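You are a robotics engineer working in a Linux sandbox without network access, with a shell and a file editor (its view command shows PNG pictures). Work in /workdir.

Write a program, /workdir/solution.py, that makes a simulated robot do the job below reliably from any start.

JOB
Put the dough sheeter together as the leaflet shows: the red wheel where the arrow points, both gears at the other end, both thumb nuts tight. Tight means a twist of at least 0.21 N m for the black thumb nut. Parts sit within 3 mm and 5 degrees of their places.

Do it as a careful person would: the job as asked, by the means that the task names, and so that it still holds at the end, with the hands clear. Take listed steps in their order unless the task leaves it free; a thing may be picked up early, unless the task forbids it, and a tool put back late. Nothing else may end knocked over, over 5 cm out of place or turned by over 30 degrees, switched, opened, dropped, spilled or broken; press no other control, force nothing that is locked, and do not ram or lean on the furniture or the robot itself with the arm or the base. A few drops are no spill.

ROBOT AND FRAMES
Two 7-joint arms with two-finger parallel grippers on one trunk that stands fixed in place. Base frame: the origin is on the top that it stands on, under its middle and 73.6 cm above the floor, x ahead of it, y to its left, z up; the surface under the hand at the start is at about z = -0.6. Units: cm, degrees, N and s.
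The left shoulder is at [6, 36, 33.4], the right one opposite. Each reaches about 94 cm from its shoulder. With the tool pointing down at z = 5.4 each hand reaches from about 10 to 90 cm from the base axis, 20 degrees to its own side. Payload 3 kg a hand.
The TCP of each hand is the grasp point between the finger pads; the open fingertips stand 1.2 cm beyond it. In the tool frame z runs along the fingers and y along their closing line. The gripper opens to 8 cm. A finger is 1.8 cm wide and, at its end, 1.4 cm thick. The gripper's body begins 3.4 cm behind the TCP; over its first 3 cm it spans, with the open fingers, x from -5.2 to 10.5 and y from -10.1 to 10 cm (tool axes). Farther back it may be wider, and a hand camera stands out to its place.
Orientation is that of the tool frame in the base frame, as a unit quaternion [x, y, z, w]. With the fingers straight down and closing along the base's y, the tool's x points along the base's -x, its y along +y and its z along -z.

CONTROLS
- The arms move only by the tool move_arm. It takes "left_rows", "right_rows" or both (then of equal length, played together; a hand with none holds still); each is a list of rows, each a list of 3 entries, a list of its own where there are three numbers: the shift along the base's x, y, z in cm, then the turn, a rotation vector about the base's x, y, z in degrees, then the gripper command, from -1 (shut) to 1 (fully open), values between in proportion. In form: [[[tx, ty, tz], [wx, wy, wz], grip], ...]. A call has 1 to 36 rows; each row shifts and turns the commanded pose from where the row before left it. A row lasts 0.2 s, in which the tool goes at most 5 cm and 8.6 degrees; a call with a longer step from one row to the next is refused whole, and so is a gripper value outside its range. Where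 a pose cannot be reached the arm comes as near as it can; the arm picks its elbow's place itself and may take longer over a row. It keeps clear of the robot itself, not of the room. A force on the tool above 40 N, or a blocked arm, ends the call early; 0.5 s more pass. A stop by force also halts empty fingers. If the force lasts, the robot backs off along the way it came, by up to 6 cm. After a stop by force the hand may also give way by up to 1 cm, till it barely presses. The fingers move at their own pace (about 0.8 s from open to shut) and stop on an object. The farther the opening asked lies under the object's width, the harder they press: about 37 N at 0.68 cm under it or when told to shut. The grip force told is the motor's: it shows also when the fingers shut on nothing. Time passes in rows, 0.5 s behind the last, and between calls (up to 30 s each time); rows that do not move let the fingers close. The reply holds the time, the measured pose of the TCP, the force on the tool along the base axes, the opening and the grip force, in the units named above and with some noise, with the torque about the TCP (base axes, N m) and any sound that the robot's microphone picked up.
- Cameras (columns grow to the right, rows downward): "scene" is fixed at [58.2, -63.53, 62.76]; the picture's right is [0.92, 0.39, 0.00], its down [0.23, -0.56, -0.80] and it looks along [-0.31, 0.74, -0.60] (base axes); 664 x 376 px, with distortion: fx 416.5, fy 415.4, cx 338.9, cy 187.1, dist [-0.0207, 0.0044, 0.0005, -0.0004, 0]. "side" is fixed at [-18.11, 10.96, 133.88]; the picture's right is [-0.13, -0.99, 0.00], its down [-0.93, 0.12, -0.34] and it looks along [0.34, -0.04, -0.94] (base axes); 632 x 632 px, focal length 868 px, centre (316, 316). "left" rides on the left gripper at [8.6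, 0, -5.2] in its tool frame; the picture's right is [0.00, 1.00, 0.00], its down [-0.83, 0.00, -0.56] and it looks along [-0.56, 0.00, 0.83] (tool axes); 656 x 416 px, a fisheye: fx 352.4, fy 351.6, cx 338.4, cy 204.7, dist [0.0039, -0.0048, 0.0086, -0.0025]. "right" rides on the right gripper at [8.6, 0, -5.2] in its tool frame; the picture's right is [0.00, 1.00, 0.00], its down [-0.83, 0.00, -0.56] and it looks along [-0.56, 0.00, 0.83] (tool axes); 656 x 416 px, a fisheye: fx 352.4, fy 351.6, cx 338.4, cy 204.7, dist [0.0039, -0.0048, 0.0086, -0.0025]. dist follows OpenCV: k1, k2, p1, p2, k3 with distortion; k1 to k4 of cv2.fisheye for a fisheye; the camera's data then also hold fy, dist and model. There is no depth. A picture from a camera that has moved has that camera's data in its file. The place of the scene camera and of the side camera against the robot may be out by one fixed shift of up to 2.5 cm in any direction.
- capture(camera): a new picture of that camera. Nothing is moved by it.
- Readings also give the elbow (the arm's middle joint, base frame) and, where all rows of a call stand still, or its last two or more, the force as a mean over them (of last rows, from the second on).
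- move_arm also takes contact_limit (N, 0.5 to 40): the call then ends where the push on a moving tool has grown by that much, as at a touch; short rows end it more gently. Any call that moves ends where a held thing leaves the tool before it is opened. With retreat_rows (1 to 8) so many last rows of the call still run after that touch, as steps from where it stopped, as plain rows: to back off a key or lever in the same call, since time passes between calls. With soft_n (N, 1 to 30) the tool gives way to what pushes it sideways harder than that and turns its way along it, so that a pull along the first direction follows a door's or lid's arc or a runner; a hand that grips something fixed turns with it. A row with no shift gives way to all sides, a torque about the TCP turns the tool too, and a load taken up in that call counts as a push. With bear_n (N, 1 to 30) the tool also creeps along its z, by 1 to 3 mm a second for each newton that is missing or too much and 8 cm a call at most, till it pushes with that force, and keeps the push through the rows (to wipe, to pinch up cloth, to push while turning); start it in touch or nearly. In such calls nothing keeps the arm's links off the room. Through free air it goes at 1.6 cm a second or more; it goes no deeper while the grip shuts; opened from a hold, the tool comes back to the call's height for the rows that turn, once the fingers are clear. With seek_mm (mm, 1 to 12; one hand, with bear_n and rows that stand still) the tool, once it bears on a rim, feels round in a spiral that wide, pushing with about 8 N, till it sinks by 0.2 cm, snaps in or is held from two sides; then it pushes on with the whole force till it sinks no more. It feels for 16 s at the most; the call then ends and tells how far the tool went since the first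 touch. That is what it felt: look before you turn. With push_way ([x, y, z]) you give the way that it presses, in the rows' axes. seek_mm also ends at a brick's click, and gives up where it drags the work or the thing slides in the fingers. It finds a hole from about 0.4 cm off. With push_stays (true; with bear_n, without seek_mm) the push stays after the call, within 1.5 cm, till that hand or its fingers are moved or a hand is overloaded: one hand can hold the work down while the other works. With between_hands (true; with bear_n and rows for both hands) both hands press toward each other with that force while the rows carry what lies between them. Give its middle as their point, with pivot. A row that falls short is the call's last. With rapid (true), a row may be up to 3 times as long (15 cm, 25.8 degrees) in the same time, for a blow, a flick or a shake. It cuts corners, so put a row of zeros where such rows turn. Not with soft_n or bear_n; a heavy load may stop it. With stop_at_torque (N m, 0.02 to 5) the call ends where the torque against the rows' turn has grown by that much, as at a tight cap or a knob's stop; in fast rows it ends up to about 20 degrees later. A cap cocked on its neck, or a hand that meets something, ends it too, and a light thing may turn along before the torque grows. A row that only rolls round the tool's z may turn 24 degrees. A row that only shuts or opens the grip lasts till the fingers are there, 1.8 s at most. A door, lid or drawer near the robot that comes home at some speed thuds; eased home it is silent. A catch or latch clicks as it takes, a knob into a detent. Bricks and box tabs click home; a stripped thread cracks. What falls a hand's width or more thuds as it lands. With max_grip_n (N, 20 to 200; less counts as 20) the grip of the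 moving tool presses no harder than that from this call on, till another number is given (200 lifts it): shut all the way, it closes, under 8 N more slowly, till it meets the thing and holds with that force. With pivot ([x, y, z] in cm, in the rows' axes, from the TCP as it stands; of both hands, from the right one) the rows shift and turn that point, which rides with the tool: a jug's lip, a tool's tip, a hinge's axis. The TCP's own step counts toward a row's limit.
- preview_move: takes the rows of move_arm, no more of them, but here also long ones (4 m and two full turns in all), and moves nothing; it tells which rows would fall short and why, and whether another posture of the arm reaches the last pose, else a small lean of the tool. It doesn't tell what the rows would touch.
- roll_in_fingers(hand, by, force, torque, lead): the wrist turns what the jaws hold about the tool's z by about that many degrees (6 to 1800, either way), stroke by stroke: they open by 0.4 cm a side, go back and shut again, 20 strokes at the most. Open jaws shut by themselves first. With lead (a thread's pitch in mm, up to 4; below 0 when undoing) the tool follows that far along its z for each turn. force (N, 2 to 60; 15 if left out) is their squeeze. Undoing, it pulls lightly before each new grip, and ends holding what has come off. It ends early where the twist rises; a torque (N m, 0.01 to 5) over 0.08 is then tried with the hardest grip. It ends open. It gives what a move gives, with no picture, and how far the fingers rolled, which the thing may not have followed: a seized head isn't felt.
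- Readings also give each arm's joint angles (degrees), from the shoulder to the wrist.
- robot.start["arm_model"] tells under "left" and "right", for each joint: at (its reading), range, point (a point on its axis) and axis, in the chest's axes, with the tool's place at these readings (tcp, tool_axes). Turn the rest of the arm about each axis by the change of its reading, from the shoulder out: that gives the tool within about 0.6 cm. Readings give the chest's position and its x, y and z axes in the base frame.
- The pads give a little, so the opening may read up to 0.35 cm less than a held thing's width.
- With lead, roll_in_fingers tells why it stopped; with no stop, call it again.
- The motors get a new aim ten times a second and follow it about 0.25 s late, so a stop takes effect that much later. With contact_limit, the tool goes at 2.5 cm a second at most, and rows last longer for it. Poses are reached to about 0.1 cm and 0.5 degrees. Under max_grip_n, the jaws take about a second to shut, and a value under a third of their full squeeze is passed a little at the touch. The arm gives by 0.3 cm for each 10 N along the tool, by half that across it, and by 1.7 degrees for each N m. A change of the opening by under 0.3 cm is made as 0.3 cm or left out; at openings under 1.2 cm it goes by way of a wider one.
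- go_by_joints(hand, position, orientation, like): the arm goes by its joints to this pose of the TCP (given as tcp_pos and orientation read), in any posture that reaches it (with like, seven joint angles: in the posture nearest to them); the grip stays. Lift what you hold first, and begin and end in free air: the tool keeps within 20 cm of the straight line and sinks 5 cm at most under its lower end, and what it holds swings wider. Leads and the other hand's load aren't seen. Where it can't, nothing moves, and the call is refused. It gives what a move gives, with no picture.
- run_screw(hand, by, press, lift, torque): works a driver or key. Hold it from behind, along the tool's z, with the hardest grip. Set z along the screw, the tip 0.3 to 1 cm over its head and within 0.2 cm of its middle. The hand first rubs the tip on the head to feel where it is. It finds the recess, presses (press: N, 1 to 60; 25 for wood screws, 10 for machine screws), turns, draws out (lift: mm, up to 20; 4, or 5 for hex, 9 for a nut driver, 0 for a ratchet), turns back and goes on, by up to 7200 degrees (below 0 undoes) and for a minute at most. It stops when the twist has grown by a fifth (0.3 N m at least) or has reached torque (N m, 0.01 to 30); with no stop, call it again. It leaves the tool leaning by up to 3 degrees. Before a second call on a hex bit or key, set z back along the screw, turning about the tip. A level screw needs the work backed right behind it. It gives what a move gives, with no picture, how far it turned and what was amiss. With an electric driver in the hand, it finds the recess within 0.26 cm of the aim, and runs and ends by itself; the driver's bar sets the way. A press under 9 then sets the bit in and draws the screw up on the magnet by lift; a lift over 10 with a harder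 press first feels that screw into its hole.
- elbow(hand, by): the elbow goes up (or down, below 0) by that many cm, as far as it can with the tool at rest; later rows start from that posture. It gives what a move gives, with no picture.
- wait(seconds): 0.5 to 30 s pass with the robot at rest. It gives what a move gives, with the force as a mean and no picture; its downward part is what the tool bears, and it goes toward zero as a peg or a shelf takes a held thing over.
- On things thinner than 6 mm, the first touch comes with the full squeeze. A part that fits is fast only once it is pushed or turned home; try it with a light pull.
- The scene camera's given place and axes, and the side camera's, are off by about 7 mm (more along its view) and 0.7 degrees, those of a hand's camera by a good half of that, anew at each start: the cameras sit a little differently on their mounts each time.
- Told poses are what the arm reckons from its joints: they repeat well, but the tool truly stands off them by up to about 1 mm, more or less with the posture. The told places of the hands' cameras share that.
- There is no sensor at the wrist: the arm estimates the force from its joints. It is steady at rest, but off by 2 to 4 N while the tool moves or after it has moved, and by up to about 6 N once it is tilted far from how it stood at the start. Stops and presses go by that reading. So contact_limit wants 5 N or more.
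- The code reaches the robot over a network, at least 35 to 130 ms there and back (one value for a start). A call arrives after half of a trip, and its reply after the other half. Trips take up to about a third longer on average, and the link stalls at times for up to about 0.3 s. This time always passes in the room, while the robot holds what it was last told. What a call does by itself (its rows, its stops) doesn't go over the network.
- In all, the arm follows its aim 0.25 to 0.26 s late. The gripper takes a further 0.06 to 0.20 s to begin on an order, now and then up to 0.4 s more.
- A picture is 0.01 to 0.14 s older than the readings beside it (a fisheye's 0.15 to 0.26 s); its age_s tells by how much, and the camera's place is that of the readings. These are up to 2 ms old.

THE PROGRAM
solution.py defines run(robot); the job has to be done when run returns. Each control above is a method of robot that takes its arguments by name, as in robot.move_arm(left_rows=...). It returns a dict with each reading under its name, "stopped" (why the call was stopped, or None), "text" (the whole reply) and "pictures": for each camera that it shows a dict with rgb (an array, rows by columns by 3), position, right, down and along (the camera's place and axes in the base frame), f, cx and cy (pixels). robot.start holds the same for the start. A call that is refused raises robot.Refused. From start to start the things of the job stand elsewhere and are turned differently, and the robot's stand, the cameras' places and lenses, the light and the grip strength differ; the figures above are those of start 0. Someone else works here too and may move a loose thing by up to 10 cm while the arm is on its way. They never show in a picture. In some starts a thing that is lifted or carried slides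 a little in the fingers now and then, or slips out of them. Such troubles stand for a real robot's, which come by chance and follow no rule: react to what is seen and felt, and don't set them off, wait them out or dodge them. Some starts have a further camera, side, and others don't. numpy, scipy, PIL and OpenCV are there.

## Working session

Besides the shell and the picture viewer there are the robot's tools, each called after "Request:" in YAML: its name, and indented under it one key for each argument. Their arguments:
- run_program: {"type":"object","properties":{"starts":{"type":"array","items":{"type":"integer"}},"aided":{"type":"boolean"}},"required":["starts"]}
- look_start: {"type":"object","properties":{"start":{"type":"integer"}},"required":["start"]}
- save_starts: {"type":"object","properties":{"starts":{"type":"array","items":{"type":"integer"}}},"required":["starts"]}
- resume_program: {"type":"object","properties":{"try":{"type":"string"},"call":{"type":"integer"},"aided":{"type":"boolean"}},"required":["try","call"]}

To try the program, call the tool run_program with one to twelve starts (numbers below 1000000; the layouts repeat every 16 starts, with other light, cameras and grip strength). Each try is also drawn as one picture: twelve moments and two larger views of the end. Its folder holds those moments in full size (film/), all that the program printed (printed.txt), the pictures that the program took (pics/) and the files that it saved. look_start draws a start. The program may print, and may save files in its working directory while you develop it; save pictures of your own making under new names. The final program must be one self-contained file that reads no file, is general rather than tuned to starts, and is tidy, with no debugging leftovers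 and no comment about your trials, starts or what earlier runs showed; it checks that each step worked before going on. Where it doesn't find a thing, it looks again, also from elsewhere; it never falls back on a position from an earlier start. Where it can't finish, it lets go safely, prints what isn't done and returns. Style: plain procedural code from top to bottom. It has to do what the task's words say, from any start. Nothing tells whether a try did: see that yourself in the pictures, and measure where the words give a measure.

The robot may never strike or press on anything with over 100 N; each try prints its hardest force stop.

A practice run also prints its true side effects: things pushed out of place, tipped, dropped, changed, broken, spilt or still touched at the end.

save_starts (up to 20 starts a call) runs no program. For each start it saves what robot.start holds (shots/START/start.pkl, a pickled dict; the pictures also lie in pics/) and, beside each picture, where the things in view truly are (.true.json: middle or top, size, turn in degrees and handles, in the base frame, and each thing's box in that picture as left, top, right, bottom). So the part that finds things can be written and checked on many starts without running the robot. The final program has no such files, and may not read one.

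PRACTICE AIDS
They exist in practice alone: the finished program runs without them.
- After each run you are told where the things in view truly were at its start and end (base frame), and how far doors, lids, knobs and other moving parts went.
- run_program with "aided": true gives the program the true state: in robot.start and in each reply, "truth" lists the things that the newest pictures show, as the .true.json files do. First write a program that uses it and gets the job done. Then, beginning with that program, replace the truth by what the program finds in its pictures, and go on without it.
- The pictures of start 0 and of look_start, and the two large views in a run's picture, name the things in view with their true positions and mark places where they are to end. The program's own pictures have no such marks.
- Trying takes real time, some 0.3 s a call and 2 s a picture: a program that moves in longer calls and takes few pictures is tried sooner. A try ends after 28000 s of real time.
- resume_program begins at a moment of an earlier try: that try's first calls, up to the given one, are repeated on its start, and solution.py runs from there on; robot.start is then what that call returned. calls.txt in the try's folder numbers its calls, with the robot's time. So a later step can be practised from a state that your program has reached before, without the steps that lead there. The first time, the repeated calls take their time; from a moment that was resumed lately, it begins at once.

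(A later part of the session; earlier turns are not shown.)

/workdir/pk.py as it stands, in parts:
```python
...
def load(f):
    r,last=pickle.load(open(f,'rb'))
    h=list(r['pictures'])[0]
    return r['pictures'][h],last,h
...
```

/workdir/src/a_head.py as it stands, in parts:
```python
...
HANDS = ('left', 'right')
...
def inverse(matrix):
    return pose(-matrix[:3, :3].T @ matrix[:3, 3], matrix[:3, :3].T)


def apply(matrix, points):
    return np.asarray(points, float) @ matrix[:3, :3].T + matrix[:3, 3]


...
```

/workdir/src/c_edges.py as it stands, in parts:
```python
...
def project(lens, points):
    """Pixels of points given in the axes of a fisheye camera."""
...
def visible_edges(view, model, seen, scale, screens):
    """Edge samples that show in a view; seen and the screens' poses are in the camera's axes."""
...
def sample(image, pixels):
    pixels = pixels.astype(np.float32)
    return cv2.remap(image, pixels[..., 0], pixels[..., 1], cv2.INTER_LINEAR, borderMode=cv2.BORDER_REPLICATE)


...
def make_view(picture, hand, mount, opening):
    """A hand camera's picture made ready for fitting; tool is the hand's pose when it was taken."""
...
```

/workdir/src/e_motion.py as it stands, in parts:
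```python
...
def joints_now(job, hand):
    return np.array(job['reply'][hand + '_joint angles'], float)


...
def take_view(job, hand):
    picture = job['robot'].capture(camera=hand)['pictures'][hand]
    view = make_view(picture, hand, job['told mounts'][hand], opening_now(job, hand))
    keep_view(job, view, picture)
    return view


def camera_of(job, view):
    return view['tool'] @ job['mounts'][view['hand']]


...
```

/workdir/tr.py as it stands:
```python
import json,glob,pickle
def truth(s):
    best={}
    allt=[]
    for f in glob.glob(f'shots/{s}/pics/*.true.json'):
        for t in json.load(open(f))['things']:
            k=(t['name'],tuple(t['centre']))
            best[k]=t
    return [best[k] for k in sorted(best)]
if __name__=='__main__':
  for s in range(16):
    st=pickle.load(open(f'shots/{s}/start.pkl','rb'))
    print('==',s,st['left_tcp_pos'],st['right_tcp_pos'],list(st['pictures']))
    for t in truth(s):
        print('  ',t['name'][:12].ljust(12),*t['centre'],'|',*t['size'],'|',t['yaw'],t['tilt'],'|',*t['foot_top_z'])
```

Request:
run_program:
  starts: [12,13,14,15]

```text
start 12: the program ran to its end; ended at 28 s after 26 calls; force stops 0; side effects: none; picture: runs/008_start12/film.png
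truly, at the start (base frame, cm): wheel roller middle [17.0, -19.7, 2.8], turned 141.0 degrees; plain roller middle [36.7, -27.3, 4.3], turned -79.0 degrees; brass block middle [28.2, 41.4, 0.6], turned -113.0 degrees; brass block middle [16.3, 1.1, 0.6], turned 162.0 degrees; brass block middle [11.0, 22.3, 0.6], turned 26.0 degrees; brass block middle [22.3, 29.3, 1.5], turned 154.0 degrees; green bridge middle [38.8, 20.7, 2.6], turned -92.0 degrees; white feed plate middle [50.4, 26.0, 0.7], turned -34.0 degrees; white feed plate middle [54.8, -38.1, 0.7], turned 159.0 degrees; black thumb nut middle [27.0, 19.0, 1.2], turned 156.0 degrees; black thumb nut middle [36.8, 8.6, 0.3], turned -105.0 degrees; leaflet middle [57.8, -2.0, 12.1], turned -82.0 degrees; sheeter parts board middle [30.8, 23.3, 0.4], turned -85.0 degrees
truly, at the end (base frame, cm): wheel roller middle [17.0, -19.7, 2.8], turned 141.0 degrees; plain roller middle [36.7, -27.3, 4.3], turned -79.0 degrees; brass block middle [28.2, 41.4, 0.6], turned -113.0 degrees; brass block middle [16.3, 1.1, 0.6], turned 162.0 degrees; brass block middle [11.0, 22.3, 0.6], turned 26.0 degrees; brass block middle [22.3, 29.3, 1.5], turned 154.0 degrees; green bridge middle [38.8, 20.7, 2.6], turned -92.0 degrees; white feed plate middle [50.4, 26.0, 0.7], turned -34.0 degrees; white feed plate middle [54.8, -38.1, 0.7], turned 159.0 degrees; black thumb nut middle [27.0, 19.0, 1.2], turned 156.0 degrees; black thumb nut middle [36.8, 8.6, 0.3], turned -105.0 degrees; leaflet middle [57.8, -2.0, 12.1], turned -82.0 degrees; sheeter parts board middle [30.8, 23.3, 0.4], turned -85.0 degrees
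[    0     0] {'left': array([[ 0.  , -0.83, -0.56,  8.49],
       [ 1.  ,  0.  ,  0.  ,  0.04],
       [-0.  , -0.56,  0.83, -5.14],
       [ 0.  ,  0.  ,  0.  ,  1.  ]]), 'right': array([[ 0.  , -0.83, -0.56,  8.61],
       [ 1.  ,  0.  ,  0.  , -0.11],
       [-0.  , -0.56,  0.83, -5.11],
       [ 0.  ,  0.  ,  0.  ,  1.  ]])} 428 10279
[    4     1] right (42, 14, 42) v001 [ 40.1  -3.6   3.6 118.8  -8.2  91.  -51.5]
[    6     1] right (24, 12, 42) v002 [ 34.3 -24.3  19.8 137.8   0.1  79.3  -5.1]
[    8     1] right (22, 22, 42) v003 [ 24.2 -31.7  20.3 145.8   9.1 100.1 -28.8]
[   11     1] right (28, 38, 42) v004 [ -0.3 -26.    0.1 144.3  -9.1  99.    4.3]
[   13     1] right (44, 38, 42) v005 [  4.8  -3.6   3.9 122.7 -22.   91.1 -13.2]
[   15     1] right (44, 22, 42) v006 [ 12.6  -1.4  12.  116.7 -11.4  86.2  -0.5]
[   19     1] left (42, 14, 42) v007 [ 45.6 -16.4   1.3 133.1 -14.7  76.  -71.4]
[   22     1] left (24, 12, 42) v008 [ 34.3 -24.5  19.4 138.    0.7  79.4  -4.9]
[   24     1] left (22, 22, 42) v009 [ 23.3 -31.8  20.5 145.9   9.5 100.3 -28.7]
[   26     1] left (28, 38, 42) v010 [ -1.2 -26.2   0.3 144.4  -8.7  99.1   4.9]
[   28     1] left (44, 38, 42) v011 [  4.1  -3.6   4.1 122.6 -21.5  91.3 -12.9]
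[   30     1] left (44, 22, 42) v012 [ 12.   -1.6  12.2 116.7 -10.7  86.3   0.1]

start 13: the program ran to its end; ended at 29 s after 26 calls; force stops 0; side effects: none; picture: runs/008_start13/film.png
truly, at the start (base frame, cm): wheel roller middle [47.7, -8.5, 2.3], turned 86.0 degrees; plain roller middle [36.7, -25.4, 4.1], turned -103.0 degrees; brass block middle [31.0, 24.4, 1.6], turned -167.0 degrees; brass block middle [48.3, 4.8, 0.6], turned -80.0 degrees; brass block middle [19.6, 2.0, 0.6], turned 69.0 degrees; brass block middle [57.3, 29.8, 0.6], turned -121.0 degrees; green bridge middle [42.5, 24.4, 2.7], turned -75.0 degrees; white feed plate middle [17.0, 45.0, 0.7], turned -50.0 degrees; white feed plate middle [20.6, -7.1, 0.7], turned 127.0 degrees; black thumb nut middle [45.2, 42.8, 0.2], turned -151.0 degrees; black thumb nut middle [27.1, 31.3, 1.3], turned 32.0 degrees; leaflet middle [62.5, 0.1, 13.0], turned -92.0 degrees; sheeter parts board middle [34.5, 27.1, 0.5], turned -90.0 degrees; roller rest middle [32.5, -25.1, 1.9], turned -103.0 degrees
truly, at the end (base frame, cm): wheel roller middle [47.7, -8.5, 2.3], turned 86.0 degrees; plain roller middle [36.7, -25.4, 4.1], turned -103.0 degrees; brass block middle [31.0, 24.4, 1.6], turned -167.0 degrees; brass block middle [48.3, 4.8, 0.6], turned -80.0 degrees; brass block middle [19.6, 2.0, 0.6], turned 69.0 degrees; brass block middle [57.3, 29.8, 0.6], turned -121.0 degrees; green bridge middle [42.5, 24.4, 2.7], turned -75.0 degrees; white feed plate middle [17.0, 45.0, 0.7], turned -50.0 degrees; white feed plate middle [20.6, -7.1, 0.7], turned 127.0 degrees; black thumb nut middle [45.2, 42.8, 0.2], turned -151.0 degrees; black thumb nut middle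 [27.1, 31.3, 1.3], turned 32.0 degrees; leaflet middle [62.5, 0.1, 13.0], turned -92.0 degrees; sheeter parts board middle [34.5, 27.1, 0.5], turned -90.0 degrees
[    0     0] {'left': array([[ 0.  , -0.83, -0.56,  8.5 ],
       [ 1.  ,  0.  ,  0.  ,  0.02],
       [-0.  , -0.56,  0.83, -5.12],
       [ 0.  ,  0.  ,  0.  ,  1.  ]]), 'right': array([[-0.  , -0.83, -0.56,  8.59],
       [ 1.  , -0.  ,  0.  , -0.1 ],
       [-0.  , -0.56,  0.83, -5.06],
       [ 0.  ,  0.  ,  0.  ,  1.  ]])} 428 10279
[    4     1] right (42, 14, 42) v001 [ 36.   -3.8   7.6 119.   -7.8  90.7 -51.7]
[    7     1] right (24, 12, 42) v002 [ 34.  -24.4  20.2 137.8   0.1  79.4  -5.2]
[    9     1] right (22, 22, 42) v003 [ 24.2 -31.7  20.3 145.6   9.  100.2 -28.9]
[   11     1] right (28, 38, 42) v004 [ -0.5 -25.9   0.2 144.3  -9.1  99.1   4.4]
[   13     1] right (44, 38, 42) v005 [  4.7  -3.6   4.  122.6 -22.   91.2 -13.1]
[   16     1] right (44, 22, 42) v006 [ 12.6  -1.4  12.1 116.6 -11.5  86.2  -0.4]
[   20     1] left (42, 14, 42) v007 [ 45.6 -16.5   1.3 133.1 -14.6  76.  -71.7]
[   22     1] left (24, 12, 42) v008 [ 33.9 -24.5  19.8 137.9   0.6  79.4  -5. ]
[   24     1] left (22, 22, 42) v009 [ 23.3 -31.6  20.4 145.6   9.5 100.5 -28.8]
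[   26     1] left (28, 38, 42) v010 [ -1.1 -26.1   0.2 144.3  -8.8  99.2   4.7]
[   28     1] left (44, 38, 42) v011 [  4.2  -3.6   4.1 122.6 -21.5  91.2 -13. ]
[   30     1] left (44, 22, 42) v012 [ 12.1  -1.6  12.2 116.7 -10.8  86.2   0.2]

start 14: the program ran to its end; ended at 28 s after 26 calls; force stops 0; side effects: none; picture: runs/008_start14/film.png
truly, at the start (base frame, cm): wheel roller middle [16.9, -5.9, 2.1], turned -120.0 degrees; plain roller middle [29.7, -15.8, 4.1], turned -110.0 degrees; brass block middle [21.8, 25.9, 0.4], turned -87.0 degrees; brass block middle [19.3, 19.7, 0.4], turned -30.0 degrees; brass block middle [10.7, 21.2, 0.4], turned 18.0 degrees; brass block middle [46.4, 17.7, 0.4], turned 110.0 degrees; green bridge middle [39.8, 45.6, 2.4], turned -65.0 degrees; white feed plate middle [54.3, 46.0, 0.5], turned -18.0 degrees; white feed plate middle [41.7, -15.2, 0.5], turned -90.0 degrees; black thumb nut middle [33.0, 56.7, 0.4], turned 79.0 degrees; black thumb nut middle [35.5, 35.9, 1.0], turned -81.0 degrees; leaflet middle [61.2, 15.1, 12.0], turned -87.0 degrees; sheeter parts board middle [31.6, 42.9, 0.2], turned -69.0 degrees
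truly, at the end (base frame, cm): wheel roller middle [16.9, -5.9, 2.1], turned -120.0 degrees; plain roller middle [29.7, -15.8, 4.1], turned -110.0 degrees; brass block middle [21.8, 25.9, 0.4], turned -87.0 degrees; brass block middle [19.3, 19.7, 0.4], turned -30.0 degrees; brass block middle [10.7, 21.2, 0.4], turned 18.0 degrees; brass block middle [46.4, 17.7, 0.4], turned 110.0 degrees; green bridge middle [39.8, 45.6, 2.4], turned -65.0 degrees; white feed plate middle [54.3, 46.0, 0.5], turned -18.0 degrees; white feed plate middle [41.7, -15.2, 0.5], turned -90.0 degrees; black thumb nut middle [33.0, 56.7, 0.4], turned 79.0 degrees; black thumb nut middle [35.5, 35.9, 1.0], turned -81.0 degrees; leaflet middle [61.2, 15.1, 12.0], turned -87.0 degrees
[    0     0] {'left': array([[ 0.  , -0.83, -0.56,  8.54],
       [ 1.  ,  0.  ,  0.  ,  0.03],
       [ 0.  , -0.56,  0.83, -5.11],
       [ 0.  ,  0.  ,  0.  ,  1.  ]]), 'right': array([[ 0.  , -0.83, -0.56,  8.58],
       [ 1.  ,  0.  ,  0.  , -0.08],
       [ 0.  , -0.56,  0.83, -5.08],
       [ 0.  ,  0.  ,  0.  ,  1.  ]])} 428 10279
[    5     1] right (42, 14, 42) v001 [ 38.2  -3.7   5.2 118.9  -7.7  90.9 -51.7]
[    7     1] right (24, 12, 42) v002 [ 33.9 -24.5  20.1 137.8   0.4  79.5  -5.6]
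[    9     1] right (22, 22, 42) v003 [ 24.3 -31.7  19.9 145.7   9.2 100.1 -29.2]
[   12     1] right (28, 38, 42) v004 [ -0.5 -25.9   0.2 144.3  -9.1  99.    4.7]
[   14     1] right (44, 38, 42) v005 [  4.7  -3.6   3.9 122.6 -22.   91.4 -13.1]
[   16     1] right (44, 22, 42) v006 [ 12.6  -1.3  12.1 116.5 -11.2  86.3  -0.1]
[   20     1] left (42, 14, 42) v007 [ 45.9 -16.5   1.  133.  -14.6  76.  -71.4]
[   23     1] left (24, 12, 42) v008 [ 34.4 -24.3  19.3 137.7   0.3  79.8  -4.5]
[   25     1] left (22, 22, 42) v009 [ 23.6 -31.5  20.1 145.7   9.5 100.4 -28.7]
[   27     1] left (28, 38, 42) v010 [ -1.1 -26.2   0.2 144.4  -8.9  99.    4.9]
[   28     1] left (44, 38, 42) v011 [  4.2  -3.3   4.1 122.2 -21.6  91.6 -12.9]
[   31     2] left (44, 22, 42) v012 [ 12.1  -1.4  12.2 116.5 -10.7  86.4   0.3]

start 15: the program ran to its end; ended at 30 s after 26 calls; force stops 0; side effects: none; picture: runs/008_start15/film.png
truly, at the start (base frame, cm): wheel roller middle [35.1, -28.5, 4.5], turned -65.0 degrees; plain roller middle [42.7, -22.6, 4.5], turned -65.0 degrees; brass block middle [29.6, 49.9, 0.8], turned -13.0 degrees; brass block middle [35.0, 2.1, 1.4], turned -25.0 degrees; brass block middle [19.7, 15.8, 0.6], turned -153.0 degrees; brass block middle [46.6, 5.2, 0.6], turned 75.0 degrees; green bridge middle [32.7, 27.3, 2.3], turned -107.0 degrees; white feed plate middle [52.4, 38.9, 0.7], turned 160.0 degrees; white feed plate middle [13.2, -12.3, 0.7], turned 77.0 degrees; black thumb nut middle [37.7, 43.1, 1.1], turned 52.0 degrees; black thumb nut middle [26.7, 32.5, 1.1], turned 77.0 degrees; leaflet middle [60.7, 6.6, 12.2], turned -88.0 degrees; sheeter parts board middle [29.1, 36.3, 0.3], turned -103.0 degrees
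truly, at the end (base frame, cm): wheel roller middle [35.1, -28.5, 4.5], turned -65.0 degrees; plain roller middle [42.7, -22.6, 4.5], turned -65.0 degrees; brass block middle [29.6, 49.9, 0.8], turned -13.0 degrees; brass block middle [35.0, 2.1, 1.4], turned -25.0 degrees; brass block middle [19.7, 15.8, 0.6], turned -153.0 degrees; brass block middle [46.6, 5.2, 0.6], turned 75.0 degrees; green bridge middle [32.7, 27.3, 2.3], turned -107.0 degrees; white feed plate middle [52.4, 38.9, 0.7], turned 160.0 degrees; white feed plate middle [13.2, -12.3, 0.7], turned 77.0 degrees; black thumb nut middle [37.7, 43.1, 1.1], turned 52.0 degrees; black thumb nut middle [26.7, 32.5, 1.1], turned 77.0 degrees; leaflet middle [60.7, 6.6, 12.2], turned -88.0 degrees; sheeter parts board middle [29.1, 36.3, 0.3], turned -103.0 degrees
[    0     0] {'left': array([[-0.  , -0.83, -0.56,  8.49],
       [ 1.  , -0.  , -0.  ,  0.04],
       [ 0.  , -0.56,  0.83, -5.12],
       [ 0.  ,  0.  ,  0.  ,  1.  ]]), 'right': array([[-0.  , -0.83, -0.56,  8.63],
       [ 1.  ,  0.  , -0.  , -0.12],
       [ 0.  , -0.56,  0.83, -5.08],
       [ 0.  ,  0.  ,  0.  ,  1.  ]])} 428 10279
[    4     1] right (42, 14, 42) v001 [ 31.9  -3.7  11.5 118.8  -7.6  90.9 -51.8]
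[    7     1] right (24, 12, 42) v002 [ 34.  -24.1  20.  137.5   0.3  79.6  -5.5]
[    9     1] right (22, 22, 42) v003 [ 24.6 -31.6  19.7 145.8   9.3  99.9 -28.9]
[   12     1] right (28, 38, 42) v004 [ 11.7 -28.1   0.6 147.9 -18.1  98.8 -12.3]
[   14     1] right (44, 38, 42) v005 [  9.4  -3.4  -0.6 122.5 -22.2  91.4 -13. ]
[   16     1] right (44, 22, 42) v006 [ 17.   -1.4   7.7 116.6 -11.4  86.2  -0.2]
[   21     1] left (42, 14, 42) v007 [ 46.  -16.7   1.  133.2 -14.6  75.8 -71.5]
[   24     1] left (24, 12, 42) v008 [ 34.  -24.5  19.6 137.8   0.8  79.4  -4.9]
[   26     1] left (22, 22, 42) v009 [ 23.5 -31.7  20.1 145.8   9.4 100.4 -28.4]
[   28     1] left (28, 38, 42) v010 [ -1.1 -26.5   0.2 144.6  -8.9  98.8   5. ]
[   30     1] left (44, 38, 42) v011 [  4.1  -3.8   4.1 122.8 -21.6  91.1 -12.6]
[   32     2] left (44, 22, 42) v012 [ 12.1  -1.7  12.2 116.7 -10.9  86.2   0.4]
```

```bash
cd /workdir && cat > dbg.py <<'EOF'


import pickle as _pickle, time as _time
np.set_printoptions(precision=2, suppress=True, linewidth=200)
_T0 = _time.time()


def debug(*words):
    with open('log.txt', 'a') as out:
        print('[%5.0f %5.0f]' % (_time.time() - _T0, _time.process_time()), *words, file=out)


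def keep_view(job, view, picture):
    job['count'] = job.get('count', 0) + 1
    view['name'] = 'v%03d' % job['count']
    small = dict(picture)
    small['rgb'] = cv2.imencode('.png', picture['rgb'])[1]
    _pickle.dump((small, view['hand'], job['told mounts'][view['hand']], view['opening'], job['reply']['clock'],
                  {h: joints_now(job, h) for h in HANDS}), open(view['name'] + '.pkl', 'wb'))
EOF
cat > off.py <<'EOF'
"""Offline helpers: exec all of src, load saved views."""
import glob,os,sys,time,pickle
exec(''.join(open(f).read() for f in sorted(glob.glob('/workdir/src/*.py'))))
np.set_printoptions(precision=2,suppress=True,linewidth=200)
from tr import truth
def debug(*w): print(*w)
def keep_view(job,view,p): view['name']='x'
def load_view(f):
    small,hand,mount,opening,clock,joints=pickle.load(open(f,'rb')); p=dict(small); p['rgb']=cv2.imdecode(p['rgb'],1)
    v=make_view(p,hand,mount,opening); v['name']=os.path.basename(f)[:-4]; v['told']=mount; v['joints']=joints; v['clock']=clock; return v
def load_run(d): return [load_view(f) for f in sorted(glob.glob(d+'/v*.pkl'))]
def survey(s): return load_run('/workdir/runs/%03d_start%d'%(7 if s<12 else 8,s))
def offjob(views):
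    m={v['hand']:v['told'] for v in views}
    return {'views':views,'mounts':dict(m),'told mounts':m,'things':[],'held':None}
def bgr(rgb,gamma=0.8): return (255*(np.clip(rgb[:,:,::-1],0,255)/255.)**gamma).astype(np.uint8)
def grid(ims,cols,out,scale=1):
    ims=[i if i.ndim==3 else cv2.cvtColor(i,cv2.COLOR_GRAY2BGR) for i in ims]
    while len(ims)%cols: ims.append(ims[0]*0)
    M=np.vstack([np.hstack(ims[k:k+cols]) for k in range(0,len(ims),cols)])
    if scale!=1: M=cv2.resize(M,None,fx=scale,fy=scale,interpolation=cv2.INTER_AREA if scale<1 else cv2.INTER_CUBIC)
    cv2.imwrite(out,M)
def label(im,t):
    im=np.ascontiguousarray(im); cv2.putText(im,str(t),(3,14),0,0.5,(0,255,255),1); return im
def overlay(job,view,things,sc=1,crop=None,colour=(255,0,255),focus=0):
    im=cv2.resize(bgr(view['rgb'],0.7),None,fx=sc,fy=sc,interpolation=cv2.INTER_CUBIC); back=inverse(camera_of(job,view))
    for t in things:
        e=visible_edges(view,t['model'],back@t['pose'],t['scale'],[])
        for p in e['pixels']: cv2.circle(im,tuple(np.round((p+0.5)*sc-0.5).astype(int)),1 if sc>1.5 else 0,colour,-1)
    if crop:
        c=project(view['lens'],apply(back,things[focus]['pose'][:3,3]))*sc
        im=cv2.getRectSubPix(im,crop,tuple(map(float,np.round(np.clip(c,-500,4000)))))
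    return label(im,view.get('name',''))
EOF
python3 - <<'EOF'
exec(open('/workdir/off.py').read())
V=survey(10); grid([label(bgr(v['rgb']),v['name']) for v in V],3,'/workdir/v/a.png')
def ortho(job,v,z,res=0.25):
    xs=np.arange(-5,85,res); ys=np.arange(-70,90,res)
    P=np.stack([*np.meshgrid(xs,ys,indexing='ij'),np.full((len(xs),len(ys)),z)],-1)
    c=apply(inverse(camera_of(job,v)),P); px=project(v['lens'],c)
    ok=(px>2).all(-1)&(px[...,0]<653)&(px[...,1]<300)
    return sample(v['rgb'],px).astype(float),ok,px
ims=[]
for s in range(16):
    V=survey(s); job=offjob(V); z=min(t['foot_top_z'][0] for t in truth(s) if t['name']=='leaflet')
    best=None
    for v in V:
        im,ok,px=ortho(job,v,z); w=np.where(ok,1/(50+np.linalg.norm(px-[338,190],axis=-1))**6,0)[...,None]
        best=(im*w,w) if best is None else (best[0]+im*w,best[1]+w)
    ims.append(label(bgr((best[0]/(best[1]+1e-30))[::-1,::-1]),s))
grid(ims[:9],3,'/workdir/v/b.png'); grid(ims[9:],3,'/workdir/v/c.png')
EOF
```

```text
(no output)
```

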